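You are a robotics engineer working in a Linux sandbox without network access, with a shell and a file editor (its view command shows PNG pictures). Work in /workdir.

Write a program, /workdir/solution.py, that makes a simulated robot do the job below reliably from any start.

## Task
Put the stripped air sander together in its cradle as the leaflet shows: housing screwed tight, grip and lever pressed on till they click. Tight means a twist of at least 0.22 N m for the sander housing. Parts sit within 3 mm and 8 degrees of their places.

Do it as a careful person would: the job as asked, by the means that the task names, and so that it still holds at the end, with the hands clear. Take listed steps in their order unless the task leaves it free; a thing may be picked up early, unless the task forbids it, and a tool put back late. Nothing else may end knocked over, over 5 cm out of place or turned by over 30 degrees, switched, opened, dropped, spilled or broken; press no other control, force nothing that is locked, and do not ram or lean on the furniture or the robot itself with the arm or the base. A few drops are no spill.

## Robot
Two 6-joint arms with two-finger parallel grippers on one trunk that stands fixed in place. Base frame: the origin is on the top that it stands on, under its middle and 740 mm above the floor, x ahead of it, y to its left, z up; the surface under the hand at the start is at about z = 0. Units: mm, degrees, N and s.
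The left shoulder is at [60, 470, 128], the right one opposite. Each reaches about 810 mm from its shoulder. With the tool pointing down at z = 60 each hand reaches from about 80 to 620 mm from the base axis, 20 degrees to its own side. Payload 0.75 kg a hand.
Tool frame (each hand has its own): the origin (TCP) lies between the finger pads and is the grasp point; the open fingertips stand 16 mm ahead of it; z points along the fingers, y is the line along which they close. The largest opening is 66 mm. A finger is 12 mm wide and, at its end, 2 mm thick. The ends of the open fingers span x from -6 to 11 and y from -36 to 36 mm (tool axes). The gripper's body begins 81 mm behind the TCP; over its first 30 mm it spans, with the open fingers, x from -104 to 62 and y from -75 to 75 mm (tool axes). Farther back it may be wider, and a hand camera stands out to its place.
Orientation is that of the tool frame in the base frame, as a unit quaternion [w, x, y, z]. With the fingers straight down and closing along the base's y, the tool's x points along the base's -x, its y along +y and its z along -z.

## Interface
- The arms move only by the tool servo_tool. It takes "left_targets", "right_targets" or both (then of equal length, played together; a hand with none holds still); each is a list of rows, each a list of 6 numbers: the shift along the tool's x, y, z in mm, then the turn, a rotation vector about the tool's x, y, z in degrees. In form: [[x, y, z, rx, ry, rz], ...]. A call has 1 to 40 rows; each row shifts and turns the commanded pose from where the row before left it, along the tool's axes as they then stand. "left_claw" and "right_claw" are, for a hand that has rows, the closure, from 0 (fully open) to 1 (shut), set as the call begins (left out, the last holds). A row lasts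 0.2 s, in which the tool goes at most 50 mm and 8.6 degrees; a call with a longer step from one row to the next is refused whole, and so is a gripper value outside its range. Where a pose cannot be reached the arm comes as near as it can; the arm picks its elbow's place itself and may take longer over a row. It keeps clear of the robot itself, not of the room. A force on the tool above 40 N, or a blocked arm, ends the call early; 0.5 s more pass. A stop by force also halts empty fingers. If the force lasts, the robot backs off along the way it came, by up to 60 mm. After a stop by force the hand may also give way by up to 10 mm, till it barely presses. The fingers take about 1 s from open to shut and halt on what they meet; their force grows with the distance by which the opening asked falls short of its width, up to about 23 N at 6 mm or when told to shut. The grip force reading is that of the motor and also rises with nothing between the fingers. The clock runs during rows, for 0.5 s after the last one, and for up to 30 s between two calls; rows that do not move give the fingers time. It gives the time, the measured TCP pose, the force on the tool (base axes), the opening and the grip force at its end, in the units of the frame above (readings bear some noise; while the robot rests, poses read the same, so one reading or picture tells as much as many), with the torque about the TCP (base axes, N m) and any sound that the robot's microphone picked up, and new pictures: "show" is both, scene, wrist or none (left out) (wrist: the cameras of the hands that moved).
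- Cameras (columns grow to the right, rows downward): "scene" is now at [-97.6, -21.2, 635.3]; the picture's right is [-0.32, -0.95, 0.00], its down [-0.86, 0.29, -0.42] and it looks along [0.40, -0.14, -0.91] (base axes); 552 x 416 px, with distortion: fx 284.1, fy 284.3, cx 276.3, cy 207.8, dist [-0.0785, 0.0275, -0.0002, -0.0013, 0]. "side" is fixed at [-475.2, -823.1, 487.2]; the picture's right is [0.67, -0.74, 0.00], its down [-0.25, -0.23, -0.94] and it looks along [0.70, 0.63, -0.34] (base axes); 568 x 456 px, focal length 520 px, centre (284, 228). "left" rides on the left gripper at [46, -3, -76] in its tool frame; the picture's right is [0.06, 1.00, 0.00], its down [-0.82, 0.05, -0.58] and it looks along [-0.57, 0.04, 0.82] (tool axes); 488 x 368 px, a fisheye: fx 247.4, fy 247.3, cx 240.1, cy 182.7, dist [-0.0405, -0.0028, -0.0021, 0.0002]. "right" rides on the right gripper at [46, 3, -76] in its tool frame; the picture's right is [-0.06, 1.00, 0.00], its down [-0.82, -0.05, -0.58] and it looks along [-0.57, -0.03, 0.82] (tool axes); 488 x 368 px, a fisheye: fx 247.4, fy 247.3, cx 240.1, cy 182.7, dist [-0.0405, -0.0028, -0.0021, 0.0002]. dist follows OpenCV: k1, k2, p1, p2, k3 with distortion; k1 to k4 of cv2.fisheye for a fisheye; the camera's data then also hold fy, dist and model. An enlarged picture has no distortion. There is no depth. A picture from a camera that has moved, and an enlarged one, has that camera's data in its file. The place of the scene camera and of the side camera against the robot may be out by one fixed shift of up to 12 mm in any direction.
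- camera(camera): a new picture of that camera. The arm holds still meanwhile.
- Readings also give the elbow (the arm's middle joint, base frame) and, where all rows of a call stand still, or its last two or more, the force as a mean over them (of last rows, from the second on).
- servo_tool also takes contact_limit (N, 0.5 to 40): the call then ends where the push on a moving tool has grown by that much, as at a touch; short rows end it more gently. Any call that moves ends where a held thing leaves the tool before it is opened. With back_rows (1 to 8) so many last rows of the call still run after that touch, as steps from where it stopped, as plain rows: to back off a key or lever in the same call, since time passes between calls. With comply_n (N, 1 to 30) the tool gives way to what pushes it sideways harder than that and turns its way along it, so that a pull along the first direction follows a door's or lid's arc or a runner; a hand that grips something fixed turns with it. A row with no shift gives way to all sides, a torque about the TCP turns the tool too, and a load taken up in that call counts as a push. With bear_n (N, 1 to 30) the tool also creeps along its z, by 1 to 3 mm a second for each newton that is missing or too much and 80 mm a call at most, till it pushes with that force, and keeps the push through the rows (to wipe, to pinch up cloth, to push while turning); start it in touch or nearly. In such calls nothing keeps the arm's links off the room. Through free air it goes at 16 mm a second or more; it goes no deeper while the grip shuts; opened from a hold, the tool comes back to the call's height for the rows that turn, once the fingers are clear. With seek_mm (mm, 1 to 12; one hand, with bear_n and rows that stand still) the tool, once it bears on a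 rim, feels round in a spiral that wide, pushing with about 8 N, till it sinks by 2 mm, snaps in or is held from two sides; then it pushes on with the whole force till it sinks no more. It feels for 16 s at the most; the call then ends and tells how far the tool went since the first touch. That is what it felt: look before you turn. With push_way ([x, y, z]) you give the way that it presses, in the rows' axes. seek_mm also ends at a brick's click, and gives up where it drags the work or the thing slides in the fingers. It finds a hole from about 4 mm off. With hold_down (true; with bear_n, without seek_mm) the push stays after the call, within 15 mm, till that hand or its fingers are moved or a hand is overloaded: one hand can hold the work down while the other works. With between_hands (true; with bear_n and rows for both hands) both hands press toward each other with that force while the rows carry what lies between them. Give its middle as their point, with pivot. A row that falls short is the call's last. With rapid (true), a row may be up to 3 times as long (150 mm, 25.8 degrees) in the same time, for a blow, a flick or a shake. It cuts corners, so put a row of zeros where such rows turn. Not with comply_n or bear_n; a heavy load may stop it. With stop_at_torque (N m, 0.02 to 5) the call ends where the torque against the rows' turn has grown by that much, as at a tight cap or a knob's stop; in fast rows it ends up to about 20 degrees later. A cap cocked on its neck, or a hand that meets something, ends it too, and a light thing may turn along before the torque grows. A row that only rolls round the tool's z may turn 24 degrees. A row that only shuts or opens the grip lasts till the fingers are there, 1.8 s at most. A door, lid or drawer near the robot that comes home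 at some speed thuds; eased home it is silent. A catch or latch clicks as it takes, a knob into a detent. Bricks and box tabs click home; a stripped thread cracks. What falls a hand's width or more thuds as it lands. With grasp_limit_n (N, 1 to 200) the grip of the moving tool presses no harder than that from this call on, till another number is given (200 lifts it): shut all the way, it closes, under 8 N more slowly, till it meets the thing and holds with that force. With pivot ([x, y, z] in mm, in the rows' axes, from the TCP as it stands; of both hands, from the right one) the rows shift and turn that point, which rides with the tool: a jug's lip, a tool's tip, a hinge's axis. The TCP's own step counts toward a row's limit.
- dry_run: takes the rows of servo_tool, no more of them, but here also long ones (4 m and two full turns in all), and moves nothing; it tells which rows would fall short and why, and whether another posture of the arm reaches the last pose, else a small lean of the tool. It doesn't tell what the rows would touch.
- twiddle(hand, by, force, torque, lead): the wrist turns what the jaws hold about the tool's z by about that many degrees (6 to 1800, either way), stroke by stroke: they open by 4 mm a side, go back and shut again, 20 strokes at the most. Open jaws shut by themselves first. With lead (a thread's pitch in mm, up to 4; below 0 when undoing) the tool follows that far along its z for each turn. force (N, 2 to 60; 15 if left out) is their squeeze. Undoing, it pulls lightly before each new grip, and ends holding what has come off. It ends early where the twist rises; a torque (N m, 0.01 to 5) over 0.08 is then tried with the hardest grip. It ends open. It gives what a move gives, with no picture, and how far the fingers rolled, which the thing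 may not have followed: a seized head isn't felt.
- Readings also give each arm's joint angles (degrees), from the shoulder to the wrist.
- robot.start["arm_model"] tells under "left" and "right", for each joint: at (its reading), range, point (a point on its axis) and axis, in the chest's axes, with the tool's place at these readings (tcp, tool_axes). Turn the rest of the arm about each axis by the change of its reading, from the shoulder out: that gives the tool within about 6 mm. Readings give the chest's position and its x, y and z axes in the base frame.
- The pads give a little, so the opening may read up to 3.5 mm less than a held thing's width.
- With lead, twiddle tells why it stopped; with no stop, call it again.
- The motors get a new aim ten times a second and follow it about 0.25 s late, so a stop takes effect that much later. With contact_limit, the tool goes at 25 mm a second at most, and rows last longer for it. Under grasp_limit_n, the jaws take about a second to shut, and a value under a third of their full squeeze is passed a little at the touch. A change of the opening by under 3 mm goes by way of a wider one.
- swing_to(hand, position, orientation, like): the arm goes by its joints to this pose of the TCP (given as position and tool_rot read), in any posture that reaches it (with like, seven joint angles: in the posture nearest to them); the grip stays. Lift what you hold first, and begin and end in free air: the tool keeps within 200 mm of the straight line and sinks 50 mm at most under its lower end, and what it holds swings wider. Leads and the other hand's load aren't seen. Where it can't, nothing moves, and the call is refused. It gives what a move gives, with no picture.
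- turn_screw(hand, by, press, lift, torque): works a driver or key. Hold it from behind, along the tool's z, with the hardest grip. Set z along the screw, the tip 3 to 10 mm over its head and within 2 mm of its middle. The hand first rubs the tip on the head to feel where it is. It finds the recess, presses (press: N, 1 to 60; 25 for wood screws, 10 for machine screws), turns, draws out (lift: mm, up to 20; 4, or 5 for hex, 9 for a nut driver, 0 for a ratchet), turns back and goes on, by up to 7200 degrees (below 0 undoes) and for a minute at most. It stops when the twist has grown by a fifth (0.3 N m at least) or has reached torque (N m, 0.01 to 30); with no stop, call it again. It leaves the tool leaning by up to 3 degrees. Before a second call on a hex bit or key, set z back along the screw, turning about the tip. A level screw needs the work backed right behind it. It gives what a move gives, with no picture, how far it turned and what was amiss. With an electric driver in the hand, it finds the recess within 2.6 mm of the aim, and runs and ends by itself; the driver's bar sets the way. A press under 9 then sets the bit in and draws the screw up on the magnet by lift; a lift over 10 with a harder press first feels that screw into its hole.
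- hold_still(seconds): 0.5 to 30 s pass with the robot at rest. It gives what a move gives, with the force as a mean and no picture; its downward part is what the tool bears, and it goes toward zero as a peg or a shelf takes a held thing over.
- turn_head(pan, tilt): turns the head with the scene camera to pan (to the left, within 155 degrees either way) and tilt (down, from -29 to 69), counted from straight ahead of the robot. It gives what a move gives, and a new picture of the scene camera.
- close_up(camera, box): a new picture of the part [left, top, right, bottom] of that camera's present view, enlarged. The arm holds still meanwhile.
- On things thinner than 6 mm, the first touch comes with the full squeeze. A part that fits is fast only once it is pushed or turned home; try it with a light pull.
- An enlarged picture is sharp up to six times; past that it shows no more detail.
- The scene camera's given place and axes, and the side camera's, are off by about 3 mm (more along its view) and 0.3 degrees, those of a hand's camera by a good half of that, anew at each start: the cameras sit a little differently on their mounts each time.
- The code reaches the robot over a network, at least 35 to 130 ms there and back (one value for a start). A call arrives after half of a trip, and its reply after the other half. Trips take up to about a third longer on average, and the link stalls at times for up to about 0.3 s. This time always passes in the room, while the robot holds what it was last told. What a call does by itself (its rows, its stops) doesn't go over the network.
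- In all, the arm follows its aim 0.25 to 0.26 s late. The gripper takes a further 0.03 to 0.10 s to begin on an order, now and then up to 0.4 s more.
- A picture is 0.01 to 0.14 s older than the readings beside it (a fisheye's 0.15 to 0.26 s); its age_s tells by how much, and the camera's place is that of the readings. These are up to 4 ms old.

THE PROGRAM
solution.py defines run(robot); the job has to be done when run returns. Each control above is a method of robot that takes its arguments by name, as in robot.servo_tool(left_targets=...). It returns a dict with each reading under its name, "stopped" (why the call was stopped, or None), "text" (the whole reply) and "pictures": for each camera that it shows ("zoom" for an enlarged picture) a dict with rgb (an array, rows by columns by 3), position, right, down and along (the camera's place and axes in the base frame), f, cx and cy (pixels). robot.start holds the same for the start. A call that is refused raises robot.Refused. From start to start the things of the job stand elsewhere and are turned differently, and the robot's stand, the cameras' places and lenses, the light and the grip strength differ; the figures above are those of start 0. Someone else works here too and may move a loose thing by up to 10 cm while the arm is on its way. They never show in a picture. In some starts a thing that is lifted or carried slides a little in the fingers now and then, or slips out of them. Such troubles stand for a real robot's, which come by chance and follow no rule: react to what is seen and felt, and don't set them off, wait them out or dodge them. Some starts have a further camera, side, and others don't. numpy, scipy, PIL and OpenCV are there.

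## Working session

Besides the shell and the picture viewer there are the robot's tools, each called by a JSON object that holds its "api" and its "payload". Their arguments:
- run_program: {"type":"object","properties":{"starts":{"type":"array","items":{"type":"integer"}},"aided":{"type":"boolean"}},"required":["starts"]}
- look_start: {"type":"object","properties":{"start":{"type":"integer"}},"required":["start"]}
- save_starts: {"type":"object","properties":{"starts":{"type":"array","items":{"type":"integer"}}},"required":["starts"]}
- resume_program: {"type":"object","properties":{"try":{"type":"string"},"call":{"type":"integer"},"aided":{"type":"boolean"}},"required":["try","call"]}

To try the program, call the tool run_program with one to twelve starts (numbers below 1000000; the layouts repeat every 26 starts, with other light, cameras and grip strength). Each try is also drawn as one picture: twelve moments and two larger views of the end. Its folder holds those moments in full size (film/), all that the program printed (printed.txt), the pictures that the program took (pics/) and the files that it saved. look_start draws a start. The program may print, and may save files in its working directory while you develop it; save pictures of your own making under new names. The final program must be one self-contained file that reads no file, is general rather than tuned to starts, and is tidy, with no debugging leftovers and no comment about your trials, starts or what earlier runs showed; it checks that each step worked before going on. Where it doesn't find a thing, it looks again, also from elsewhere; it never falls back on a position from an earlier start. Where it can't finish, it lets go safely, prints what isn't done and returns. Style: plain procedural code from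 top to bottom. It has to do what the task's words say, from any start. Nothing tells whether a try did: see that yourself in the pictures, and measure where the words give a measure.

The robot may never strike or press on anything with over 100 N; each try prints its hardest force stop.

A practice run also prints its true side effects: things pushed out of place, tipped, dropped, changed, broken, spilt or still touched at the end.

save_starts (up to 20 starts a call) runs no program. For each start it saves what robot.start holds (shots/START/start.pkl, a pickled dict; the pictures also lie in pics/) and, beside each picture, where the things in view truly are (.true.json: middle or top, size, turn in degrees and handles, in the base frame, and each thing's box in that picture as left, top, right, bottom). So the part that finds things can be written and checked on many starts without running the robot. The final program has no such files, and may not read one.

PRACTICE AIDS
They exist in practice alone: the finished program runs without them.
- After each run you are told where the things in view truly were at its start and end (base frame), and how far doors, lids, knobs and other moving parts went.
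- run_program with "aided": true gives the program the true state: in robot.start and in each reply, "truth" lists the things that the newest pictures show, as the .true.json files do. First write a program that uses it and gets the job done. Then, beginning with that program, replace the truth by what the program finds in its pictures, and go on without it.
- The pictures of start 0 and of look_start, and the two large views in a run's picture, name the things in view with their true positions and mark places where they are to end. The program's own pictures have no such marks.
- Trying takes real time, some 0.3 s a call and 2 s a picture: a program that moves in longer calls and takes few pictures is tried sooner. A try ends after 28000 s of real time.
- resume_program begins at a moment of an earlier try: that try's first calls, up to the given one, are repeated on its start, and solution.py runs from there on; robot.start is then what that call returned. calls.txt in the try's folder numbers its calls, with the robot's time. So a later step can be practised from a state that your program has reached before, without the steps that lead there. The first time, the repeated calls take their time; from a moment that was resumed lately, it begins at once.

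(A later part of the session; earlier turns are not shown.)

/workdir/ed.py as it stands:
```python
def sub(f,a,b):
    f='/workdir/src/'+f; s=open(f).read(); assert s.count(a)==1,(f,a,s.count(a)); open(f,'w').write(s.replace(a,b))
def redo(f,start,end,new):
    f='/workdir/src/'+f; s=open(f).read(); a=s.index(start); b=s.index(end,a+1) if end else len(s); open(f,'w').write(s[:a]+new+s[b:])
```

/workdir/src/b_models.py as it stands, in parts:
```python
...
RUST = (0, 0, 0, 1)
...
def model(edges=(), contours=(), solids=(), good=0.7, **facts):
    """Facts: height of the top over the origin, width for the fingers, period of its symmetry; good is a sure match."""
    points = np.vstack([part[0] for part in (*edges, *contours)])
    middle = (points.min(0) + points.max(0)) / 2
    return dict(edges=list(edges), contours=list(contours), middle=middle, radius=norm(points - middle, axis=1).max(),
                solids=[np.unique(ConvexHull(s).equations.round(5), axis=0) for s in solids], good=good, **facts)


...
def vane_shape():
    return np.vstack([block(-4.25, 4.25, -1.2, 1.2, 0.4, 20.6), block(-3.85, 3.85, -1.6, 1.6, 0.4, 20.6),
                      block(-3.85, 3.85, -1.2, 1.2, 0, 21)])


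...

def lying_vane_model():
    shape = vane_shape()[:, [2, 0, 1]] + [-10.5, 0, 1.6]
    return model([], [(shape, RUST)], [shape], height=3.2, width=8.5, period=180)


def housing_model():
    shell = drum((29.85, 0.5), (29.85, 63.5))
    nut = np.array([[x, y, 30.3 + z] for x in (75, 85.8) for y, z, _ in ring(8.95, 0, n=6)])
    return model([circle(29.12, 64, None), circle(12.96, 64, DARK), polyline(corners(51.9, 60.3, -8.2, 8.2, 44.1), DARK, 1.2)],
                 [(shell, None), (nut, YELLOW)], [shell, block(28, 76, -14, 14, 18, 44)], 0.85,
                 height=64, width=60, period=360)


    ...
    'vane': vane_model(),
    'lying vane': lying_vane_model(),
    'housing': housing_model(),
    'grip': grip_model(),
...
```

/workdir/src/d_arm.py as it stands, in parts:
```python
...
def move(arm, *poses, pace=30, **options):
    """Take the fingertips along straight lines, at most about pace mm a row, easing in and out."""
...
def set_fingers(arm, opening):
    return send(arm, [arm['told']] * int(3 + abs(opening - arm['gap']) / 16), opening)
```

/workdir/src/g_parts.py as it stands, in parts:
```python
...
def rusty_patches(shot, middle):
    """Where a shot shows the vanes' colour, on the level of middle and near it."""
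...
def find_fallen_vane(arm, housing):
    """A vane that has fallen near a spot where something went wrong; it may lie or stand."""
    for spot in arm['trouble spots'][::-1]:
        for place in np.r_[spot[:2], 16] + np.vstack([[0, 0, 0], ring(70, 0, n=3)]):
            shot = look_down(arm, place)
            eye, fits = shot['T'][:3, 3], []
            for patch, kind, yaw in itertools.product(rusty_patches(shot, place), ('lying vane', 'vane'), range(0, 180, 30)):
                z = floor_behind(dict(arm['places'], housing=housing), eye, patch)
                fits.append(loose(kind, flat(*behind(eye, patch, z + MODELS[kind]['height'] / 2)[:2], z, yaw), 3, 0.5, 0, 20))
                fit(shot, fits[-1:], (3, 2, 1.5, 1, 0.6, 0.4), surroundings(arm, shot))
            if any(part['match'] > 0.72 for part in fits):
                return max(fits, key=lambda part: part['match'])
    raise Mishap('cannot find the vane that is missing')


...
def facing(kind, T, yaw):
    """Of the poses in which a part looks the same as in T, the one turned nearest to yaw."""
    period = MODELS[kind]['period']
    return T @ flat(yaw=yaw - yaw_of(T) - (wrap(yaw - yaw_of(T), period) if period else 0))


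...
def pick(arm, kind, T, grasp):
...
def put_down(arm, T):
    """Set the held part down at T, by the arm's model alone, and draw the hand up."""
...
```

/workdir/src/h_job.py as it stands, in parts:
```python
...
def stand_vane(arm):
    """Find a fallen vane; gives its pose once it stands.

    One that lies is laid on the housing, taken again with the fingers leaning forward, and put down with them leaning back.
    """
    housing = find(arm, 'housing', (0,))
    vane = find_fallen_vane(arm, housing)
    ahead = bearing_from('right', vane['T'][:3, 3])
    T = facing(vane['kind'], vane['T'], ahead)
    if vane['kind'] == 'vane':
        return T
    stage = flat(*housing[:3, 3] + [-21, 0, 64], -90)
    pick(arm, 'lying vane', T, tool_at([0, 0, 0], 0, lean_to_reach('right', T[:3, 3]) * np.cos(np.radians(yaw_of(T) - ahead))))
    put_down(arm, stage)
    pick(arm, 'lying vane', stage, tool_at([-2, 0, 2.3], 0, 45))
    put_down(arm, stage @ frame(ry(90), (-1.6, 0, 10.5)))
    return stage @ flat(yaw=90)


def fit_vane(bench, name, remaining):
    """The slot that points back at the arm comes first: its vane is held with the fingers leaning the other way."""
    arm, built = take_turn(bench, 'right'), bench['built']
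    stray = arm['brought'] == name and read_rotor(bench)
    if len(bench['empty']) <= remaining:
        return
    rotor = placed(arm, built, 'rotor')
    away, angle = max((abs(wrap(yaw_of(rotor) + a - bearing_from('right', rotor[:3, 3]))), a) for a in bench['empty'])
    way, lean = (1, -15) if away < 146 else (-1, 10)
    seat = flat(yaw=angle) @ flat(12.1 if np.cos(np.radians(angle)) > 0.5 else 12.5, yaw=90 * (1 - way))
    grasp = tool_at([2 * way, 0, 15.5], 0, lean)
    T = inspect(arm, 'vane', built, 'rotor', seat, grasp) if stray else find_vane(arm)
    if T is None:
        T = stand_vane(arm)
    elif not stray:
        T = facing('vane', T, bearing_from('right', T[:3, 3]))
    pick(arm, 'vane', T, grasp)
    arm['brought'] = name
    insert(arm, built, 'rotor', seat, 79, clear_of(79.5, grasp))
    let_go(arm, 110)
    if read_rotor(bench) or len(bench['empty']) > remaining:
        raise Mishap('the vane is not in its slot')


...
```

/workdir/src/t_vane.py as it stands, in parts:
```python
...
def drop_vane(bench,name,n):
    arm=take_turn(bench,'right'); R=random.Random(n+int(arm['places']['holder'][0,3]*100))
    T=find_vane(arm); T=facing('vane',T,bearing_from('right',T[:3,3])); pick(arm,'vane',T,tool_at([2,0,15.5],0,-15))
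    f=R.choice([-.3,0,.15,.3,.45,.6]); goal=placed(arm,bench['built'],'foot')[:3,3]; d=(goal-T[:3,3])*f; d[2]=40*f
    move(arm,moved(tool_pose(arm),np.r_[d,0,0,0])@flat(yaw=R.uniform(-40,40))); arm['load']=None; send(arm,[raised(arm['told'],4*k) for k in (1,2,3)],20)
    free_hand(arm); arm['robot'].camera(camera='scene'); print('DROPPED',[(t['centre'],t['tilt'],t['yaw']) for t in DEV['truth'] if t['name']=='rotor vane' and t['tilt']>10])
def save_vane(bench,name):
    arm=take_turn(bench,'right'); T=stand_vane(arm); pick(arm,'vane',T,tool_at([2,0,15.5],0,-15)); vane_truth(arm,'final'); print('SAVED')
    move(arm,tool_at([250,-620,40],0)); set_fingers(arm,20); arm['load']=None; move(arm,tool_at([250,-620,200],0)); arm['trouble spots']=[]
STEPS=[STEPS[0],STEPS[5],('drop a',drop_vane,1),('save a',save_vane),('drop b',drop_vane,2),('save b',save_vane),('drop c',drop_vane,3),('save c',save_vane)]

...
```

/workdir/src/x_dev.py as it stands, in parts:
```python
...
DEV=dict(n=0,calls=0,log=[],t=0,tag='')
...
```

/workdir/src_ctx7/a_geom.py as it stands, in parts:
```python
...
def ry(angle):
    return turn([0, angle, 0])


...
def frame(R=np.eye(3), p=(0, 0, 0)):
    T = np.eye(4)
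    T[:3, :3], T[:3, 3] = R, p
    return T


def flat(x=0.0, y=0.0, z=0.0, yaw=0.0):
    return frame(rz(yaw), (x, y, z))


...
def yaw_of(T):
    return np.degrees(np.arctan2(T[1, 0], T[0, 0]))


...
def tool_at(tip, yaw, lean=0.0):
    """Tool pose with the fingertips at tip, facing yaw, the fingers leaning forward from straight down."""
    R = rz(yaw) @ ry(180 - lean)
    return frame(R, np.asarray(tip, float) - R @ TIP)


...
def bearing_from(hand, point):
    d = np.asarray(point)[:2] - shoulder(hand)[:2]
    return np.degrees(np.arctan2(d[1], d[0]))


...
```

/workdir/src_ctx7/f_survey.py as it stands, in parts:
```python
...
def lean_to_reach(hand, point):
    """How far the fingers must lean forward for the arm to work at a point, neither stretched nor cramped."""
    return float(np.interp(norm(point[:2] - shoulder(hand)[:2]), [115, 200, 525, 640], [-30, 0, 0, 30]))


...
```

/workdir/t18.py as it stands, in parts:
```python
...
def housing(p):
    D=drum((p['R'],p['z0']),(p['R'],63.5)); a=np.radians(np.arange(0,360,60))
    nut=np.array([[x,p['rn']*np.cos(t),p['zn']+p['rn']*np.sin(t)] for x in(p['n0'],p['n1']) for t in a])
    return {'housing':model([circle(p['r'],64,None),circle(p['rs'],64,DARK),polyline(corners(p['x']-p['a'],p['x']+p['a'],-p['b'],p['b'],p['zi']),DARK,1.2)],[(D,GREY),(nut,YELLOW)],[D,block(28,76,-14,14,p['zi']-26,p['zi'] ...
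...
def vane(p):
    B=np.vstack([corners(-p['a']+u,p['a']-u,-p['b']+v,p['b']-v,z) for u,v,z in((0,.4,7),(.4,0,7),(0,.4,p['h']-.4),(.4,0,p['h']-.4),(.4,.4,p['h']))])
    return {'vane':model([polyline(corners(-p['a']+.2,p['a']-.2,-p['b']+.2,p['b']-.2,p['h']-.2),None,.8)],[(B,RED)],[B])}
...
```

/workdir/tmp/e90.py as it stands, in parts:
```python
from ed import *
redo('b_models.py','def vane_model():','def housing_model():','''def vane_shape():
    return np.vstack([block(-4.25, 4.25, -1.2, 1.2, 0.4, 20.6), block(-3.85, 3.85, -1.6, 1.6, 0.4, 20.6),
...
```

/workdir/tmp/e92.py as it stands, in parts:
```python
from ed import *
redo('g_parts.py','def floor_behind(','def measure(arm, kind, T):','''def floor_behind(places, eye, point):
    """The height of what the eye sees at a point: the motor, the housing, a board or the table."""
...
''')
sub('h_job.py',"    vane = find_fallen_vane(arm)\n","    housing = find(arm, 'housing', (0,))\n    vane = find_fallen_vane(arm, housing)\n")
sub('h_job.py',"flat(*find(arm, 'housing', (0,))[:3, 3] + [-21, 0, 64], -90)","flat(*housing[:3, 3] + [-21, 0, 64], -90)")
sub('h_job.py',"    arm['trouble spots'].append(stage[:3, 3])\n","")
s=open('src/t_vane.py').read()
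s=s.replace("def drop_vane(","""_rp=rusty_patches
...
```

{"api": "run_program", "payload": {"starts": [78,79,80,82,83,84], "aided": true}}

```text
start 78: the program ran to its end; ended at 358 s after 256 calls; force stops 0; side effects: none; picture: runs/040_start78/film.png
truly, at the start (base frame, mm): ball bearing middle [185.0, 88.0, 22.0], turned -105.0 degrees; ball bearing middle [205.0, 165.0, 22.0], turned -105.0 degrees; bronze end plate middle [226.0, 242.0, 23.0], turned -75.0 degrees; motor cylinder middle [283.0, 145.0, 29.0], turned -80.0 degrees; slotted rotor middle [262.0, 67.0, 29.0], turned -95.0 degrees; bronze end plate middle [303.0, 222.0, 23.0], turned -145.0 degrees; rotor vane middle [94.0, -171.0, 21.0], turned -122.0 degrees; rotor vane middle [77.0, -198.0, 21.0], turned -122.0 degrees; rotor vane middle [60.0, -225.0, 21.0], turned -122.0 degrees; rotor vane middle [43.0, -252.0, 21.0], turned -122.0 degrees; rotor vane middle [26.0, -279.0, 21.0], turned -122.0 degrees; sander housing middle [336.0, -309.0, 32.0], turned -68.0 degrees; palm grip middle [340.0, -458.0, 24.0], turned -84.0 degrees; paddle lever middle [272.0, -464.0, 36.0], turned -84.0 degrees; lever rest middle [310.0, -461.0, 28.0], turned -84.0 degrees; leaflet middle [550.0, -410.0, 133.0], turned -100.0 degrees
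truly, at the end (base frame, mm): ball bearing middle [185.0, 88.0, 22.0], turned -105.0 degrees; ball bearing middle [205.0, 165.0, 22.0], turned -105.0 degrees; bronze end plate middle [226.0, 242.0, 23.0], turned -75.0 degrees; motor cylinder middle [283.0, 145.0, 29.0], turned -80.0 degrees; slotted rotor middle [262.0, 67.0, 29.0], turned -95.0 degrees; bronze end plate middle [303.0, 222.0, 23.0], turned -145.0 degrees; rotor vane middle [259.0, -624.0, 4.0], turned 2.0 degrees; rotor vane middle [223.0, -622.0, 2.0], turned -95.0 degrees; rotor vane middle [230.0, -633.0, 2.0], turned 93.0 degrees; sander housing middle [337.0, -306.0, 32.0], turned -67.0 degrees; palm grip middle [340.0, -458.0, 24.0], turned -84.0 degrees; paddle lever middle [272.0, -464.0, 36.0], turned -84.0 degrees; lever rest middle [310.0, -461.0, 28.0], turned -84.0 degrees; leaflet middle [550.0, -410.0, 133.0], turned -100.0 degrees; motor parts board middle [244.0, 155.0, 9.0], turned -105.0 degrees
                                                                                                                                                                                                                                                                                                                                                                                                                                                                                                                                                                                                                                                                                                                                                                                                                                                                                                                                                                                                                                                                                                                                                                                                                                                                                                                                                                                                                                                      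                                                                                                                                                                                                                                                                                                                                                                                                                                                                                                                                                                                                                                                                                                                                                                                                                                                                                                                                                                                                                                                                                                                                 
real 499 |

start 79: the program ran to its end; ended at 460 s after 327 calls; force stops 0; side effects: none; picture: runs/040_start79/film.png
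truly, at the start (base frame, mm): ball bearing middle [279.0, 75.0, 22.0], turned -77.0 degrees; ball bearing middle [262.0, 153.0, 22.0], turned -77.0 degrees; bronze end plate middle [244.0, 231.0, 23.0], turned -47.0 degrees; motor cylinder middle [340.0, 170.0, 29.0], turned -52.0 degrees; slotted rotor middle [357.0, 92.0, 29.0], turned -67.0 degrees; bronze end plate middle [322.0, 248.0, 23.0], turned -117.0 degrees; rotor vane middle [89.0, -231.0, 21.0], turned -86.0 degrees; rotor vane middle [91.0, -263.0, 21.0], turned -86.0 degrees; rotor vane middle [93.0, -295.0, 21.0], turned -86.0 degrees; rotor vane middle [96.0, -327.0, 21.0], turned -86.0 degrees; rotor vane middle [98.0, -359.0, 21.0], turned -86.0 degrees; sander housing middle [359.0, -322.0, 32.0], turned -59.0 degrees; palm grip middle [304.0, -483.0, 24.0], turned -88.0 degrees; paddle lever middle [236.0, -484.0, 36.0], turned -88.0 degrees; lever rest middle [274.0, -484.0, 28.0], turned -88.0 degrees; motor parts board middle [301.0, 161.0, 9.0], turned -77.0 degrees
truly, at the end (base frame, mm): ball bearing middle [279.0, 75.0, 22.0], turned -77.0 degrees; ball bearing middle [262.0, 153.0, 22.0], turned -77.0 degrees; bronze end plate middle [244.0, 231.0, 23.0], turned -47.0 degrees; motor cylinder middle [340.0, 170.0, 29.0], turned -52.0 degrees; slotted rotor middle [357.0, 92.0, 29.0], turned -67.0 degrees; bronze end plate middle [322.0, 248.0, 23.0], turned -117.0 degrees; rotor vane middle [325.0, -289.0, 66.0], turned 0.0 degrees; rotor vane middle [87.0, -230.0, 21.0], turned -84.0 degrees; rotor vane middle [90.0, -262.0, 21.0], turned -85.0 degrees; rotor vane middle [93.0, -294.0, 21.0], turned -85.0 degrees; rotor vane middle [95.0, -326.0, 21.0], turned -85.0 degrees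; sander housing middle [366.0, -320.0, 32.0], turned -46.0 degrees; palm grip middle [304.0, -483.0, 24.0], turned -88.0 degrees; paddle lever middle [236.0, -484.0, 36.0], turned -88.0 degrees; lever rest middle [274.0, -484.0, 28.0], turned -88.0 degrees; leaflet middle [593.0, -389.0, 133.0], turned -104.0 degrees
                                                                                                                                                                                                                                                                                                                                                                                                                                                                                                                                                                                                                                                                                                                                                                                                                                                                                                                                                                                                                                                                                                                                                                                                                                                                                                                                                                                                                                                                                                                                                                                                                                                                                                                                                                                                                                                                                                                                                                                                                                                                                                                                                                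                                                                                                                                                                                                                                                                      
real 634 | save a c161: the vane is no longer where it was | save a c238: the vane is no longer where it was | save a c320: the fingers have missed the vane

start 80: the program ran to its end; ended at 205 s after 153 calls; force stops 0; side effects: none; picture: runs/040_start80/film.png
truly, at the start (base frame, mm): ball bearing middle [243.0, 101.0, 22.0], turned -101.0 degrees; ball bearing middle [258.0, 180.0, 22.0], turned -101.0 degrees; bronze end plate middle [273.0, 258.0, 23.0], turned -71.0 degrees; motor cylinder middle [337.0, 165.0, 29.0], turned -76.0 degrees; slotted rotor middle [322.0, 86.0, 29.0], turned -91.0 degrees; bronze end plate middle [352.0, 243.0, 23.0], turned -141.0 degrees; rotor vane middle [210.0, -234.0, 21.0], turned -99.0 degrees; rotor vane middle [205.0, -266.0, 21.0], turned -99.0 degrees; rotor vane middle [201.0, -298.0, 21.0], turned -99.0 degrees; rotor vane middle [196.0, -329.0, 21.0], turned -99.0 degrees; rotor vane middle [191.0, -361.0, 21.0], turned -99.0 degrees; sander housing middle [397.0, -249.0, 32.0], turned -112.0 degrees; palm grip middle [405.0, -448.0, 24.0], turned -78.0 degrees; paddle lever middle [338.0, -461.0, 36.0], turned -78.0 degrees; lever rest middle [375.0, -454.0, 28.0], turned -78.0 degrees; vane holder middle [201.0, -298.0, 9.0], turned -99.0 degrees
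truly, at the end (base frame, mm): ball bearing middle [243.0, 101.0, 22.0], turned -101.0 degrees; ball bearing middle [258.0, 180.0, 22.0], turned -101.0 degrees; bronze end plate middle [273.0, 258.0, 23.0], turned -71.0 degrees; motor cylinder middle [337.0, 165.0, 29.0], turned -76.0 degrees; slotted rotor middle [322.0, 86.0, 29.0], turned -91.0 degrees; bronze end plate middle [352.0, 243.0, 23.0], turned -141.0 degrees; rotor vane middle [292.0, -622.0, 4.0], turned 87.0 degrees; rotor vane middle [225.0, -292.0, 2.0], turned -165.0 degrees; rotor vane middle [215.0, -307.0, 11.0], turned -102.0 degrees; rotor vane middle [249.0, -355.0, 2.0], turned 114.0 degrees; rotor vane middle [251.0, -389.0, 2.0], turned 48.0 degrees; sander housing middle [397.0, -249.0, 32.0], turned -112.0 degrees; palm grip middle [405.0, -448.0, 24.0], turned -78.0 degrees; paddle lever middle [338.0, -461.0, 36.0], turned -78.0 degrees; vane holder middle [192.0, -300.0, 9.0], turned -94.0 degrees; sander foot middle [270.0, -87.0, 47.0], turned -90.0 degrees
                                                                                                                                                                                                                                                                                                                                                                                                                                                                                                                                                                                                                                                                                                                                                                                                                                                                                                                                                                                                                                                                                                                                                                                                                                                                                                                                                                                        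                                                                                                                                                                                                                                                                                                                                                                                                                                                                                                                                                                                                                                                                                                                                                                                                                                                                                                                                                                                                  
real 301 | drop b c153: 'NoneType' object is not subscriptable | FAILED TypeError("'NoneType' object is not subscriptable") [('try_step', 1585), ('try_step', 1504), ('spy', 1583), ('drop_vane', 1493)]

start 82: the program ran to its end; ended at 686 s after 473 calls; force stops 0; side effects: none; picture: runs/040_start82/film.png
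truly, at the start (base frame, mm): ball bearing middle [284.0, 137.0, 22.0], turned -80.0 degrees; ball bearing middle [270.0, 216.0, 22.0], turned -80.0 degrees; bronze end plate middle [256.0, 295.0, 23.0], turned -50.0 degrees; motor cylinder middle [349.0, 230.0, 29.0], turned -55.0 degrees; slotted rotor middle [363.0, 151.0, 29.0], turned -70.0 degrees; bronze end plate middle [335.0, 309.0, 23.0], turned -120.0 degrees; rotor vane middle [178.0, -194.0, 21.0], turned -96.0 degrees; rotor vane middle [175.0, -226.0, 21.0], turned -96.0 degrees; rotor vane middle [171.0, -258.0, 21.0], turned -96.0 degrees; rotor vane middle [168.0, -290.0, 21.0], turned -96.0 degrees; rotor vane middle [165.0, -321.0, 21.0], turned -96.0 degrees; sander housing middle [313.0, -280.0, 32.0], turned -84.0 degrees; palm grip middle [280.0, -482.0, 24.0], turned -125.0 degrees; paddle lever middle [224.0, -443.0, 36.0], turned -125.0 degrees; sander foot middle [270.0, -38.0, 47.0], turned -90.0 degrees; leaflet middle [513.0, -427.0, 133.0], turned -98.0 degrees
truly, at the end (base frame, mm): ball bearing middle [284.0, 137.0, 22.0], turned -80.0 degrees; ball bearing middle [270.0, 216.0, 22.0], turned -80.0 degrees; bronze end plate middle [256.0, 295.0, 23.0], turned -50.0 degrees; motor cylinder middle [349.0, 230.0, 29.0], turned -55.0 degrees; slotted rotor middle [363.0, 151.0, 29.0], turned -70.0 degrees; bronze end plate middle [335.0, 309.0, 23.0], turned -120.0 degrees; rotor vane middle [299.0, -629.0, 4.0], turned 171.0 degrees; rotor vane middle [247.0, -629.0, 23.0], turned -180.0 degrees; rotor vane middle [284.0, -251.0, 66.0], turned -4.0 degrees; rotor vane middle [168.0, -290.0, 21.0], turned -95.0 degrees; rotor vane middle [165.0, -322.0, 21.0], turned -95.0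 degrees; sander housing middle [313.0, -272.0, 32.0], turned -74.0 degrees; palm grip middle [262.0, -712.0, 24.0], turned -123.0 degrees; paddle lever middle [211.0, -678.0, 37.0], turned -131.0 degrees; leaflet middle [513.0, -427.0, 133.0], turned -98.0 degrees; motor parts board middle [310.0, 223.0, 9.0], turned -80.0 degrees
                                                                                                                                                                                                                                                                                                                                                                                                                                                                                                                                                                                                                                                                                                                                                                                                                                                                                                                                                                                                                                                                                                                                                                                                                                                                                                                                                                                                                                                                                                                                                                                                                                                                                                                                                                                                                                                                                                                                                                                                                                                                                                                                                  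                                                                                                                                                                                                                                                                                      
real 869 | save c c301: the fingers have missed the vane | save c c385: the vane is no longer where it was | save c c466: the fingers have missed the vane

start 83: the program ran to its end; ended at 186 s after 167 calls; force stops 0; side effects: none; picture: runs/040_start83/film.png
truly, at the start (base frame, mm): ball bearing middle [236.0, 114.0, 22.0], turned -110.0 degrees; ball bearing middle [264.0, 189.0, 22.0], turned -110.0 degrees; bronze end plate middle [292.0, 264.0, 23.0], turned -80.0 degrees; motor cylinder middle [339.0, 161.0, 29.0], turned -85.0 degrees; slotted rotor middle [311.0, 86.0, 29.0], turned -100.0 degrees; bronze end plate middle [367.0, 236.0, 23.0], turned -150.0 degrees; rotor vane middle [271.0, -219.0, 21.0], turned -110.0 degrees; rotor vane middle [260.0, -249.0, 21.0], turned -110.0 degrees; rotor vane middle [249.0, -279.0, 21.0], turned -110.0 degrees; rotor vane middle [239.0, -309.0, 21.0], turned -110.0 degrees; rotor vane middle [228.0, -339.0, 21.0], turned -110.0 degrees; sander housing middle [361.0, -199.0, 32.0], turned -75.0 degrees; palm grip middle [296.0, -464.0, 24.0], turned -94.0 degrees; paddle lever middle [228.0, -459.0, 36.0], turned -94.0 degrees; leaflet middle [528.0, -495.0, 133.0], turned -89.0 degrees; lever rest middle [266.0, -462.0, 28.0], turned -94.0 degrees
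truly, at the end (base frame, mm): ball bearing middle [236.0, 114.0, 22.0], turned -110.0 degrees; ball bearing middle [264.0, 189.0, 22.0], turned -110.0 degrees; bronze end plate middle [292.0, 264.0, 23.0], turned -80.0 degrees; motor cylinder middle [339.0, 161.0, 29.0], turned -85.0 degrees; slotted rotor middle [311.0, 86.0, 29.0], turned -100.0 degrees; bronze end plate middle [367.0, 236.0, 23.0], turned -150.0 degrees; rotor vane middle [174.0, -204.0, 4.0], turned 25.0 degrees; rotor vane middle [260.0, -249.0, 21.0], turned -110.0 degrees; rotor vane middle [249.0, -279.0, 21.0], turned -110.0 degrees; rotor vane middle [238.0, -309.0, 21.0], turned -110.0 degrees; rotor vane middle [228.0, -340.0, 21.0], turned -110.0 degrees; sander housing middle [361.0, -199.0, 32.0], turned -75.0 degrees; palm grip middle [296.0, -464.0, 24.0], turned -94.0 degrees; paddle lever middle [228.0, -459.0, 36.0], turned -94.0 degrees; lever rest middle [266.0, -462.0, 28.0], turned -94.0 degrees; leaflet middle [528.0, -495.0, 133.0], turned -89.0 degrees
                                                                                                                                                                                                                                                                                                                                                                                                                                                                                                                                                                                                                                                                                                                                                                                                                                                                                                                                                                                                                                                                                                                                                                                                                                                                                                                                                                                    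                                                                                                                                                                                                                                                                                                                                                                                                                                                                                                                                                                                                                                                                                                                                                                                                                                                                                                                                                                                                                                               
real 304 | save a c92: cannot find the vane that is missing | save a c121: the vane is no longer where it was | save a c162: the vane is no longer where it was

start 84: the program ran to its end; ended at 457 s after 340 calls; force stops 0; side effects: none; picture: runs/040_start84/film.png
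truly, at the start (base frame, mm): ball bearing middle [257.0, 164.0, 22.0], turned -91.0 degrees; ball bearing middle [259.0, 244.0, 22.0], turned -91.0 degrees; bronze end plate middle [261.0, 324.0, 23.0], turned -61.0 degrees; motor cylinder middle [339.0, 242.0, 29.0], turned -66.0 degrees; slotted rotor middle [337.0, 162.0, 29.0], turned -81.0 degrees; bronze end plate middle [341.0, 322.0, 23.0], turned -131.0 degrees; rotor vane middle [113.0, -161.0, 21.0], turned -91.0 degrees; rotor vane middle [112.0, -193.0, 21.0], turned -91.0 degrees; rotor vane middle [112.0, -225.0, 21.0], turned -91.0 degrees; rotor vane middle [111.0, -257.0, 21.0], turned -91.0 degrees; rotor vane middle [110.0, -289.0, 21.0], turned -91.0 degrees; sander housing middle [324.0, -268.0, 32.0], turned -90.0 degrees; palm grip middle [324.0, -476.0, 24.0], turned -106.0 degrees; paddle lever middle [259.0, -457.0, 36.0], turned -106.0 degrees; sander foot middle [270.0, -38.0, 47.0], turned -90.0 degrees; lever rest middle [295.0, -468.0, 28.0], turned -106.0 degrees
truly, at the end (base frame, mm): ball bearing middle [257.0, 164.0, 22.0], turned -91.0 degrees; ball bearing middle [259.0, 244.0, 22.0], turned -91.0 degrees; bronze end plate middle [261.0, 324.0, 23.0], turned -61.0 degrees; motor cylinder middle [339.0, 242.0, 29.0], turned -66.0 degrees; slotted rotor middle [337.0, 162.0, 29.0], turned -81.0 degrees; bronze end plate middle [341.0, 322.0, 23.0], turned -131.0 degrees; rotor vane middle [288.0, -620.0, 4.0], turned -177.0 degrees; rotor vane middle [169.0, -363.0, 2.0], turned 36.0 degrees; rotor vane middle [65.0, -277.0, 11.0], turned -114.0 degrees; rotor vane middle [111.0, -259.0, 21.0], turned -92.0 degrees; rotor vane middle [110.0, -291.0, 21.0], turned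 -92.0 degrees; sander housing middle [324.0, -268.0, 32.0], turned -90.0 degrees; palm grip middle [324.0, -476.0, 24.0], turned -106.0 degrees; paddle lever middle [259.0, -457.0, 36.0], turned -106.0 degrees; lever rest middle [295.0, -468.0, 28.0], turned -106.0 degrees; motor parts board middle [299.0, 243.0, 9.0], turned -91.0 degrees
                                                                                                                                                                                                                                                                                                                                                                                                                                                                                                                                                                                                                                                                                                                                                                                                                                                                                                                                                                                                                                                                                                                                                                                                                                                                                                                                                                                                                                                                                                                                                                                                                                                                                                                                                                                                                                                                                                                                                                                                                                                                                                                                         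                                                                                                                                                                                                         
real 595 | save a c85: the lying vane is no longer where it was | save c c275: cannot get the fingers round the lying vane | save c c305: cannot get the fingers round the lying vane | save c c335: cannot get the fingers round the lying vane
```

```bash
cd /workdir; for s in 78 79 80 82; do echo "=========== $s"; grep -v "^ *$" runs/040_start$s/printed.txt | grep "DROPPED\|TRUTH\|SAVED\|^save\|stopped\|short" | cut -c1-200 | head -24; done
```

```text
=========== 78
DROPPED [([53.0, -128.0, 2.0], 90, 15.0)]
TRUTH before release ([303.0, -284.0, 65.0], 90, 180.0) believed (array([ 305.61, -277.23,   65.29]), np.float64(0.4)) q [ 37.  -2. 122.  -1.  61. 126.]
TRUTH after release ([303.0, -284.0, 66.0], 90, -180.0) believed None q [ 37.  -7. 115.  -1.  73. 126.]
TRUTH before release ([307.0, -282.0, 75.0], 0, 178.0) believed (array([ 306.62, -276.83,   72.75]), np.float64(89.7)) q [  8.  -5. 139.  57.  57.  60.]
TRUTH after release ([307.0, -282.0, 75.0], 0, 178.0) believed None q [  8. -14. 133.  50.  65.  73.]
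TRUTH final ([307.0, -284.0, 130.0], 1, 178.0) believed (array([ 308.78, -275.53,  129.59]), np.float64(0.2)) q [ 31.   3. 103.   7.  89.  31.]
SAVED
DROPPED []
TRUTH final ([148.0, -155.0, 78.0], 5, -98.0) believed (array([ 145.2 , -151.47,   78.15]), np.float64(0.0)) q [ 75.  11. 103.  -3.  83.  -6.]
SAVED
DROPPED []
TRUTH final ([135.0, -172.0, 65.0], 1, -130.0) believed (array([ 133.27, -167.48,   64.93]), np.float64(0.1)) q [ 71.   8. 110.   4.  78.  19.]
SAVED
=========== 79
TRUTH before release ([90.0, -263.0, 21.0], 0, -85.0) believed (array([  91.89, -266.15,   16.53]), np.float64(0.2)) q [ 83.  -6. 141.   1.  54. -14.]
TRUTH after release ([90.0, -262.0, 21.0], 0, -85.0) believed None q [ 83. -16. 133.   2.  71. -14.]
DROPPED [([125.0, -193.0, 2.0], 90, 93.0)]
TRUTH before release ([323.0, -297.0, 66.0], 90, 0.0) believed (array([ 324.6 , -301.95,   65.23]), np.float64(0.6)) q [ 31.  -2. 122.   5.  60. 117.]
TRUTH after release ([324.0, -297.0, 66.0], 90, -1.0) believed None q [ 31.  -7. 115.   5.  72. 118.]
TRUTH before release ([326.0, -292.0, 74.0], 169, -1.0) believed (array([ 326.56, -297.57,   75.78]), np.float64(91.7)) q [  2.  -2. 136.  61.  60.  52.]
TRUTH after release ([325.0, -282.0, 66.0], 90, -4.0) believed None q [  2. -11. 130.  53.  69.  66.]
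save a: the vane is no longer where it was
TRUTH before release ([325.0, -298.0, 66.0], 90, 180.0) believed (array([ 325.07, -303.16,   66.48]), np.float64(0.5)) q [ 31.  -2. 122.   4.  60. 117.]
TRUTH after release ([325.0, -299.0, 66.0], 90, 180.0) believed None q [ 31.  -7. 115.   4.  72. 117.]
TRUTH before release ([326.0, -294.0, 74.0], 9, 179.0) believed (array([ 327.7 , -298.44,   76.05]), np.float64(91.5)) q [  2.  -2. 136.  61.  60.  52.]
TRUTH after release ([328.0, -309.0, 66.0], 90, -174.0) believed None q [  2. -11. 130.  52.  68.  66.]
save a: the vane is no longer where it was
TRUTH before release ([327.0, -298.0, 66.0], 90, 0.0) believed (array([ 326.47, -302.78,   66.78]), np.float64(0.5)) q [ 30.  -2. 121.   5.  60. 117.]
TRUTH after release ([325.0, -299.0, 66.0], 90, 0.0) believed None q [ 30.  -7. 114.   5.  72. 117.]
TRUTH before release ([329.0, -292.0, 74.0], 8, -1.0) believed (array([ 330.02, -297.17,   76.92]), np.float64(91.5)) q [  2.  -2. 135.  61.  60.  53.]
TRUTH after release ([325.0, -289.0, 66.0], 90, 0.0) believed None q [  2. -10. 130.  53.  68.  66.]
save a: the fingers have missed the vane
TRUTH before release ([325.0, -289.0, 66.0], 90, 0.0) believed (array([ 324.96, -301.86,   74.22]), np.float64(0.0)) q [ 27.   7. 109.  10.  78.  21.]
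TRUTH after release ([325.0, -289.0, 66.0], 90, 0.0) believed None q [ 27.   2. 100.  10.  92.  23.]
=========== 80
DROPPED [([245.0, -226.0, 2.0], 90, -15.0)]
TRUTH before release ([384.0, -223.0, 66.0], 90, 180.0) believed (array([ 377.46, -223.26,   65.7 ]), np.float64(0.3)) q [ 38.  13. 102.  -0.  62. 126.]
TRUTH after release ([384.0, -223.0, 66.0], 90, -180.0) believed None q [ 38.   9.  95.  -1.  73. 126.]
TRUTH before release ([388.0, -221.0, 75.0], 179, -179.0) believed (array([ 378.73, -221.91,   75.3 ]), np.float64(90.9)) q [ 16.   8. 122.  60.  50.  65.]
TRUTH after release ([387.0, -221.0, 75.0], 180, 179.0) believed None q [ 16.   1. 118.  51.  57.  77.]
TRUTH final ([388.0, -223.0, 131.0], 179, 180.0) believed (array([ 379.23, -221.76,  129.12]), np.float64(0.2)) q [33. 20. 80.  7. 90. 31.]
SAVED
=========== 82
DROPPED []
TRUTH final ([245.0, -115.0, 78.0], 0, -122.0) believed (array([ 240.33, -113.22,   77.61]), np.float64(0.1)) q [61. 23. 84.  2. 88.  6.]
SAVED
DROPPED [([242.0, -222.0, 2.0], 90, 10.0)]
TRUTH before release ([290.0, -252.0, 65.0], 90, 180.0) believed (array([ 287.58, -249.68,   66.05]), np.float64(0.4)) q [ 42.  -1. 121.   1.  60. 136.]
TRUTH after release ([289.0, -253.0, 66.0], 90, 180.0) believed None q [ 43.  -6. 114.   1.  72. 136.]
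TRUTH before release ([288.0, -252.0, 78.0], 179, 179.0) believed (array([ 287.18, -251.1 ,   73.04]), np.float64(89.7)) q [ 15.  -7. 142.  62.  51.  65.]
TRUTH after release ([288.0, -252.0, 75.0], 180, 176.0) believed None q [ 14. -16. 136.  53.  60.  80.]
TRUTH final ([287.0, -253.0, 130.0], 180, 177.0) believed (array([ 285.86, -250.39,  129.6 ]), np.float64(0.1)) q [ 36.   2. 104.  10.  86.  41.]
SAVED
DROPPED [([220.0, -166.0, 2.0], 90, -90.0)]
TRUTH before release ([287.0, -248.0, 66.0], 90, -180.0) believed (array([ 287.3 , -245.56,   65.5 ]), np.float64(0.5)) q [ 43.  -1. 121.   2.  61. 136.]
TRUTH after release ([286.0, -249.0, 66.0], 90, -180.0) believed None q [ 43.  -6. 114.   2.  73. 136.]
TRUTH before release ([288.0, -245.0, 75.0], 179, 179.0) believed (array([ 287.17, -243.65,   75.51]), np.float64(90.6)) q [ 16.  -8. 142.  64.  51.  65.]
TRUTH after release ([288.0, -258.0, 66.0], 90, 178.0) believed None q [ 16. -17. 136.  53.  58.  81.]
save c: the fingers have missed the vane
TRUTH before release ([288.0, -258.0, 66.0], 90, 178.0) believed (array([ 285.34, -247.05,   74.26]), np.float64(0.0)) q [ 37.   7. 110.  11.  76.  38.]
TRUTH after release ([288.0, -258.0, 66.0], 90, 178.0) believed None q [ 37.   2. 101.  10.  90.  40.]
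TRUTH before release ([289.0, -248.0, 65.0], 90, 0.0) believed (array([ 286.66, -245.4 ,   66.13]), np.float64(0.5)) q [ 43.  -1. 121.   1.  61. 137.]
TRUTH after release ([289.0, -248.0, 66.0], 90, 0.0) believed None q [ 43.  -6. 114.   1.  73. 136.]
TRUTH before release ([293.0, -244.0, 74.0], 165, -1.0) believed (array([ 289.86, -240.72,   75.12]), np.float64(91.6)) q [ 16.  -6. 141.  65.  51.  63.]
TRUTH after release ([246.0, -288.0, 2.0], 90, -145.0) believed None q [ 15. -16. 135.  53.  59.  81.]
save c: the vane is no longer where it was
TRUTH before release ([287.0, -245.0, 66.0], 90, 0.0) believed (array([ 283.22, -243.21,   65.75]), np.float64(0.3)) q [ 44.  -1. 121.   1.  60. 137.]
```

```bash
cd /workdir && for s in 83 84; do echo "=========== $s"; grep -v "^ *$" runs/040_start$s/printed.txt | grep "DROPPED\|TRUTH\|SAVED\|^save\|stopped\|short" | cut -c1-160 | head -16; done; grep -n "lyingvane\|_vane c\|take_hold\|lower to\|settle" runs/040_start80/printed.txt | cut -c1-200 | sed -n 1,40p
```

```text
=========== 83
DROPPED [([174.0, -204.0, 4.0], 90, 25.0)]
save a: cannot find the vane that is missing
save a: the vane is no longer where it was
save a: the vane is no longer where it was
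=========== 84
DROPPED [([137.0, -132.0, 2.0], 90, -77.0)]
save a: the lying vane is no longer where it was
TRUTH before release ([302.0, -241.0, 66.0], 90, -180.0) believed (array([ 298.19, -239.65,   65.62]), np.float64(0.4)) q [ 44.   1. 118.  -1.  60. 133.]
TRUTH after release ([301.0, -242.0, 66.0], 90, -180.0) believed None q [ 44.  -3. 111.  -2.  72. 133.]
TRUTH before release ([304.0, -239.0, 75.0], 179, 180.0) believed (array([ 299.25, -238.77,   74.69]), np.float64(90.5)) q [ 18.  -5. 139.  61.  49.  64.]
TRUTH after release ([303.0, -239.0, 75.0], 180, 179.0) believed None q [ 18. -14. 133.  50.  57.  79.]
TRUTH final ([303.0, -240.0, 130.0], 180, 180.0) believed (array([ 297.59, -238.02,  129.91]), np.float64(0.1)) q [39.  6. 99.  7. 86. 37.]
SAVED
DROPPED [([288.0, -620.0, 4.0], 90, -177.0)]
TRUTH final ([65.0, -236.0, 67.0], 0, -109.0) believed (array([  59.17, -233.96,   65.75]), np.float64(0.2)) q [ 87.  -4. 125.   2.  73.  14.]
SAVED
   <servo_tool c224> | right hand out of reach, approached as far as the arm can: row 11 (row 11: the arm would meet the robot's body; short by 17.0 mm and 3.0 
   <servo_tool c226> | right hand out of reach, approached as far as the arm can: row 1 (row 1: the arm would meet the robot's body; short by 10.0 mm and 1.0 de
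DROPPED [([288.0, -620.0, 4.0], 90, -177.0), ([169.0, -363.0, 2.0], 90, 36.0)]
   <servo_tool c266> | right hand out of reach, approached as far as the arm can: row 11 (row 11: the arm would meet the robot's body; short by 15.0 mm and 3.0 
   <servo_tool c270> | right hand out of reach, approached as far as the arm can: row 1 (row 1: the arm would meet the robot's body; short by 25.0 mm and 0.0 de
21:   [f018_vane c51]  vane m0.86/76 [-0.39 -1.52  0.06 -2.78  0.85  1.34]
22:   settle c52 True [0.5 0.4 2.6] [0.2 0.2 0.5]
23:   lower to 25.5 c56 True [ 0.4 -0.1 10.3] [ 0.6 -0.2  2.6] [ 0.5 -0.2  0.8] [0.7 0.1 0.2] [0.1 0.2 0.8] F [-0.3, -0.1, 1.4]
24:   take_hold c58 2.0
28:   [f020_lyingvane c82]  lying vane m0.12/103 [-0.05  0.27  0.    0.    0.   10.46]
29:   [f021_lyingvane c82]  lying vane m0.29/105 [-0.12 -0.05 -0.02  0.    0.   14.58]
30:   [f022_lyingvane c82]  lying vane m0.97/105 [-0.05 -0.18 -0.02  0.    0.   14.8 ]
31:   [f023_lyingvane c82]  lying vane m0.97/105 [ -0.05  -0.18  -0.02   0.     0.   -15.08]
32:   [f024_lyingvane c82]  lying vane m0.30/105 [ -0.23   0.13  -0.01   0.     0.   -13.36]
33:   [f025_lyingvane c82]  lying vane m0.10/105 [ -0.1   -0.11  -0.     0.     0.   -12.82]
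34:   [f026_vane c82]  vane m0.42/113 [-1.72 -1.35 -0.01  0.    0.   10.2 ]
35:   [f027_vane c82]  vane m0.15/113 [-0.23  0.84 -0.    0.    0.    5.06]
36:   [f028_vane c82]  vane m0.28/113 [-0.06  4.59  0.01  0.    0.   13.07]
37:   [f029_vane c82]  vane m0.19/113 [ -1.08   0.81  -0.     0.     0.   -13.34]
38:   [f030_vane c82]  vane m0.25/113 [-0.39  0.71 -0.    0.    0.    2.78]
39:   [f031_vane c82]  vane m0.41/113 [-1.41 -0.05  0.    0.    0.   -6.09]
40:   [f032_lyingvane c85]  lying vane m1.00/105 [-0.33 -1.38  0.55  0.    0.    0.29]
41:   settle c86 True [0.  0.5 3.4] [ 0.1 -0.   0.2]
42:   lower to 0.5 c90 True [ 8.5 -0.7 11.7] [ 4.2 -1.3  2.2] [ 4.6 -0.8  0.6] [ 4.7 -0.8 -0.2] [ 0.4 -0.5 -0.3] F [2.0, -1.0, 6.1]
43:   take_hold c92 7.6
44:   settle c96 True [ 0.6 -0.8  3.3] [0.4 0.3 1.7] [ 0.2 -0.2  0.2]
45:   lower to 62.7 c103 False [0.4 0.4 8.4] [0.5 0.3 4.9] [-0.  -0.   1.6] [-0.  -0.   1.6] [0.1 0.  1.4] [0.1 0.1 1.4] [0.  0.  1.4] [ 0.2 -0.2  0.3] F [-2.3, -1.0, 15.3]
48:   [f033_lyingvane c111]  lying vane m1.00/105 [-1.7   1.1   0.16  0.    0.    0.21]
49:   settle c112 True [0.1 0.7 2.6] [0.5 0.  0.1]
50:   lower to 66.1 c118 False [0.5 0.9 5. ] [0.3 0.6 2.1] [0.2 0.5 1.7] [0.4 0.6 1.6] [0.4 0.6 1.6] [0.4 0.5 1.5] [ 0.3 -0.5 -0.1] F [-0.7, 2.9, 11.0]
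51:   take_hold c120 7.6
52:   settle c124 True [ 0.3 -0.8  2.6] [-0.1  0.1  1.2] [-0.1 -0.3  0.1]
53:   lower to 73.2 c130 False [ 0.3 -0.5  8.6] [-0.1 -0.6  5. ] [-0.1 -0.3  2.4] [0.5 0.4 2.2] [0.6 0.6 2.2] [1.3 1.4 2.2] [ 0.9 -0.6 -0.3] F [-2.6, -1.8, 9.9]
56:   [f034_vane c138]  vane m0.97/113 [ 1.11  1.71 -0.11  0.05  0.53 -0.46]
57:   settle c139 True [ 0.6 -0.6  3.3] [ 0.1 -0.3  0.2]
58:   lower to 79.1 c143 True [ 0.7 -0.7 10.3] [ 0.9 -0.7  2.5] [ 1.1 -0.8  1.2] [ 1.2 -0.6  0.3] [ 0.  -0.3  0.2] F [0.3, 0.1, 1.8]
59:   take_hold c145 2.0
```

View /workdir/runs/040_start80/film.png

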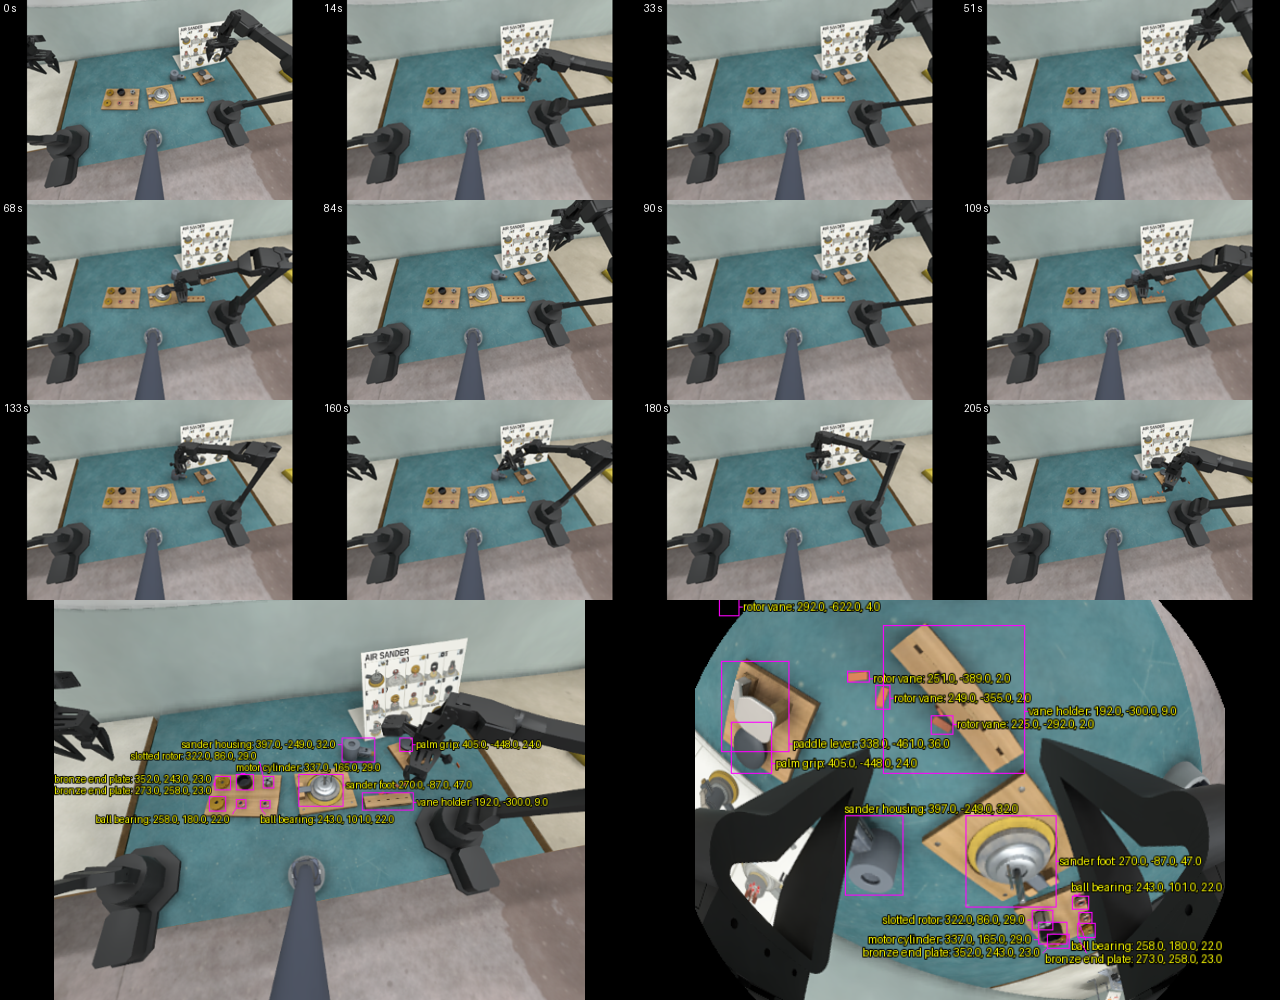

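```bash
cd /workdir && cat > tmp/e93.py <<'E'
from ed import *
redo('b_models.py','def lying_vane_model():','def housing_model():','''def fallen_vane_model(axes, height, width):
    shape = vane_shape()[:, axes] + [-10.5, 0, height / 2]
    return model([], [(shape, RUST)], [shape], height=height, width=width, period=180)


''')
sub('b_models.py',"    'lying vane': lying_vane_model(),\n","    'lying vane': fallen_vane_model([2, 0, 1], 3.2, 8.5),\n    'vane on edge': fallen_vane_model([2, 1, 0], 8.5, 3.2),\n")
sub('g_parts.py',"""            eye, fits = shot['T'][:3, 3], []
            for patch, kind, yaw in itertools.product(rusty_patches(shot, place), ('lying vane', 'vane'), range(0, 180, 30)):
""","""            eye, kinds, fits = shot['T'][:3, 3], ('vane', 'lying vane', 'vane on edge'), []
            for patch, kind, yaw in itertools.product(rusty_patches(shot, place), kinds, range(0, 180, 30)):
""")
sub('g_parts.py',"something went wrong; it may lie or stand.","something went wrong, whichever side is up.")
redo('h_job.py','    vane = find_fallen_vane(arm, housing)','def fit_vane(','''    vane = find_fallen_vane(arm, housing)
    kind, middle, ahead = vane['kind'], vane['model']['height'] / 2, bearing_from('right', vane['T'][:3, 3])
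    T = facing(kind, vane['T'], ahead)
    if kind == 'vane':
        return T
    lean = lean_to_reach('right', T[:3, 3]) * np.cos(np.radians(yaw_of(T) - ahead))
    stage = flat(*housing[:3, 3] + [-21, 0, 64], -90)
    pick(arm, kind, T, tool_at([0, 0, middle - 1.6], 0, lean))
    put_down(arm, stage)
    pick(arm, kind, stage, tool_at([-2, 0, max(middle, 2.3)], 0, 45))
    put_down(arm, stage @ frame(ry(90), (-middle, 0, 14)))
    return stage @ flat(yaw=90 * (kind == 'lying vane'))


''')
s=open('src/t_vane.py').read()
s=s.replace("move(arm,tool_at([250,-620,40],0)); set_fingers(arm,20); arm['load']=None; move(arm,tool_at([250,-620,200],0))","move(arm,tool_at([250,-450,160],0),tool_at([250,-680,160],0),tool_at([250,-680,20],0)); set_fingers(arm,20); arm['load']=None; move(arm,tool_at([250,-680,200],0))")
s=s.replace("f=R.choice([-.3,0,.15,.3,.45,.6])","f=R.choice([0,.15,.3,.45,.6,.75])").replace("('drop c',drop_vane,3),('save c',save_vane)]","('drop c',drop_vane,3),('save c',save_vane)][:6]")
s=s.replace("print('DROPPED',[(t['centre'],t['tilt'],t['yaw']) for t in DEV['truth'] if t['name']=='rotor vane' and t['tilt']>10])","print('DROPPED',[(t['centre'],t['tilt'],t['yaw']) for t in DEV['truth'] if t['name']=='rotor vane' and t['centre'][2]!=21 and t['centre'][1]>-600])")
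open('src/t_vane.py','w').write(s)
E
PYTHONPATH=. python3 tmp/e93.py; python3 build.py src/t_vane.py; grep -n "_vane c\|lyingvane" runs/040_start84/printed.txt | cut -c1-150 | sed -n 2,16p
```

```text
1595 lines
28:   [f020_lyingvane c82]  lying vane m0.97/105 [ 0.32  0.03 -0.04  0.    0.   12.99]
29:   [f021_lyingvane c82]  lying vane m0.97/105 [  0.32   0.03  -0.04   0.     0.   -16.79]
30:   [f022_lyingvane c82]  lying vane m0.24/105 [ 0.37  0.84 -0.    0.    0.   -9.42]
31:   [f023_lyingvane c82]  lying vane m0.05/105 [0.12 0.   0.   0.   0.   0.73]
32:   [f024_lyingvane c82]  lying vane m0.00/105 [0. 0. 0. 0. 0. 0.]
33:   [f025_lyingvane c82]  lying vane m0.27/105 [ 0.64  0.45 -0.02  0.    0.   15.63]
34:   [f026_vane c82]  vane m0.16/113 [ 0.56 -0.08  0.    0.    0.   -2.58]
35:   [f027_vane c82]  vane m0.16/113 [ 0.61 -0.18  0.    0.    0.   -0.06]
36:   [f028_vane c82]  vane m0.12/113 [-0.3  -0.98 -0.01  0.    0.   -3.32]
37:   [f029_vane c82]  vane m0.16/113 [-1.22 -2.09 -0.01  0.    0.    2.58]
38:   [f030_vane c82]  vane m0.24/113 [-0.46 -1.91 -0.01  0.    0.   -1.49]
39:   [f031_vane c82]  vane m0.14/113 [ 0.72 -0.09 -0.    0.    0.    7.38]
40:   [f032_lyingvane c85]  lying vane m0.00/105 [0. 0. 0. 0. 0. 0.]
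43:   [f034_lyingvane c105]  lying vane m0.95/105 [ 0.16  0.   -0.07  0.    0.   11.53]
44:   [f035_lyingvane c105]  lying vane m0.96/105 [  0.16   0.    -0.07   0.     0.   -16.74]
```

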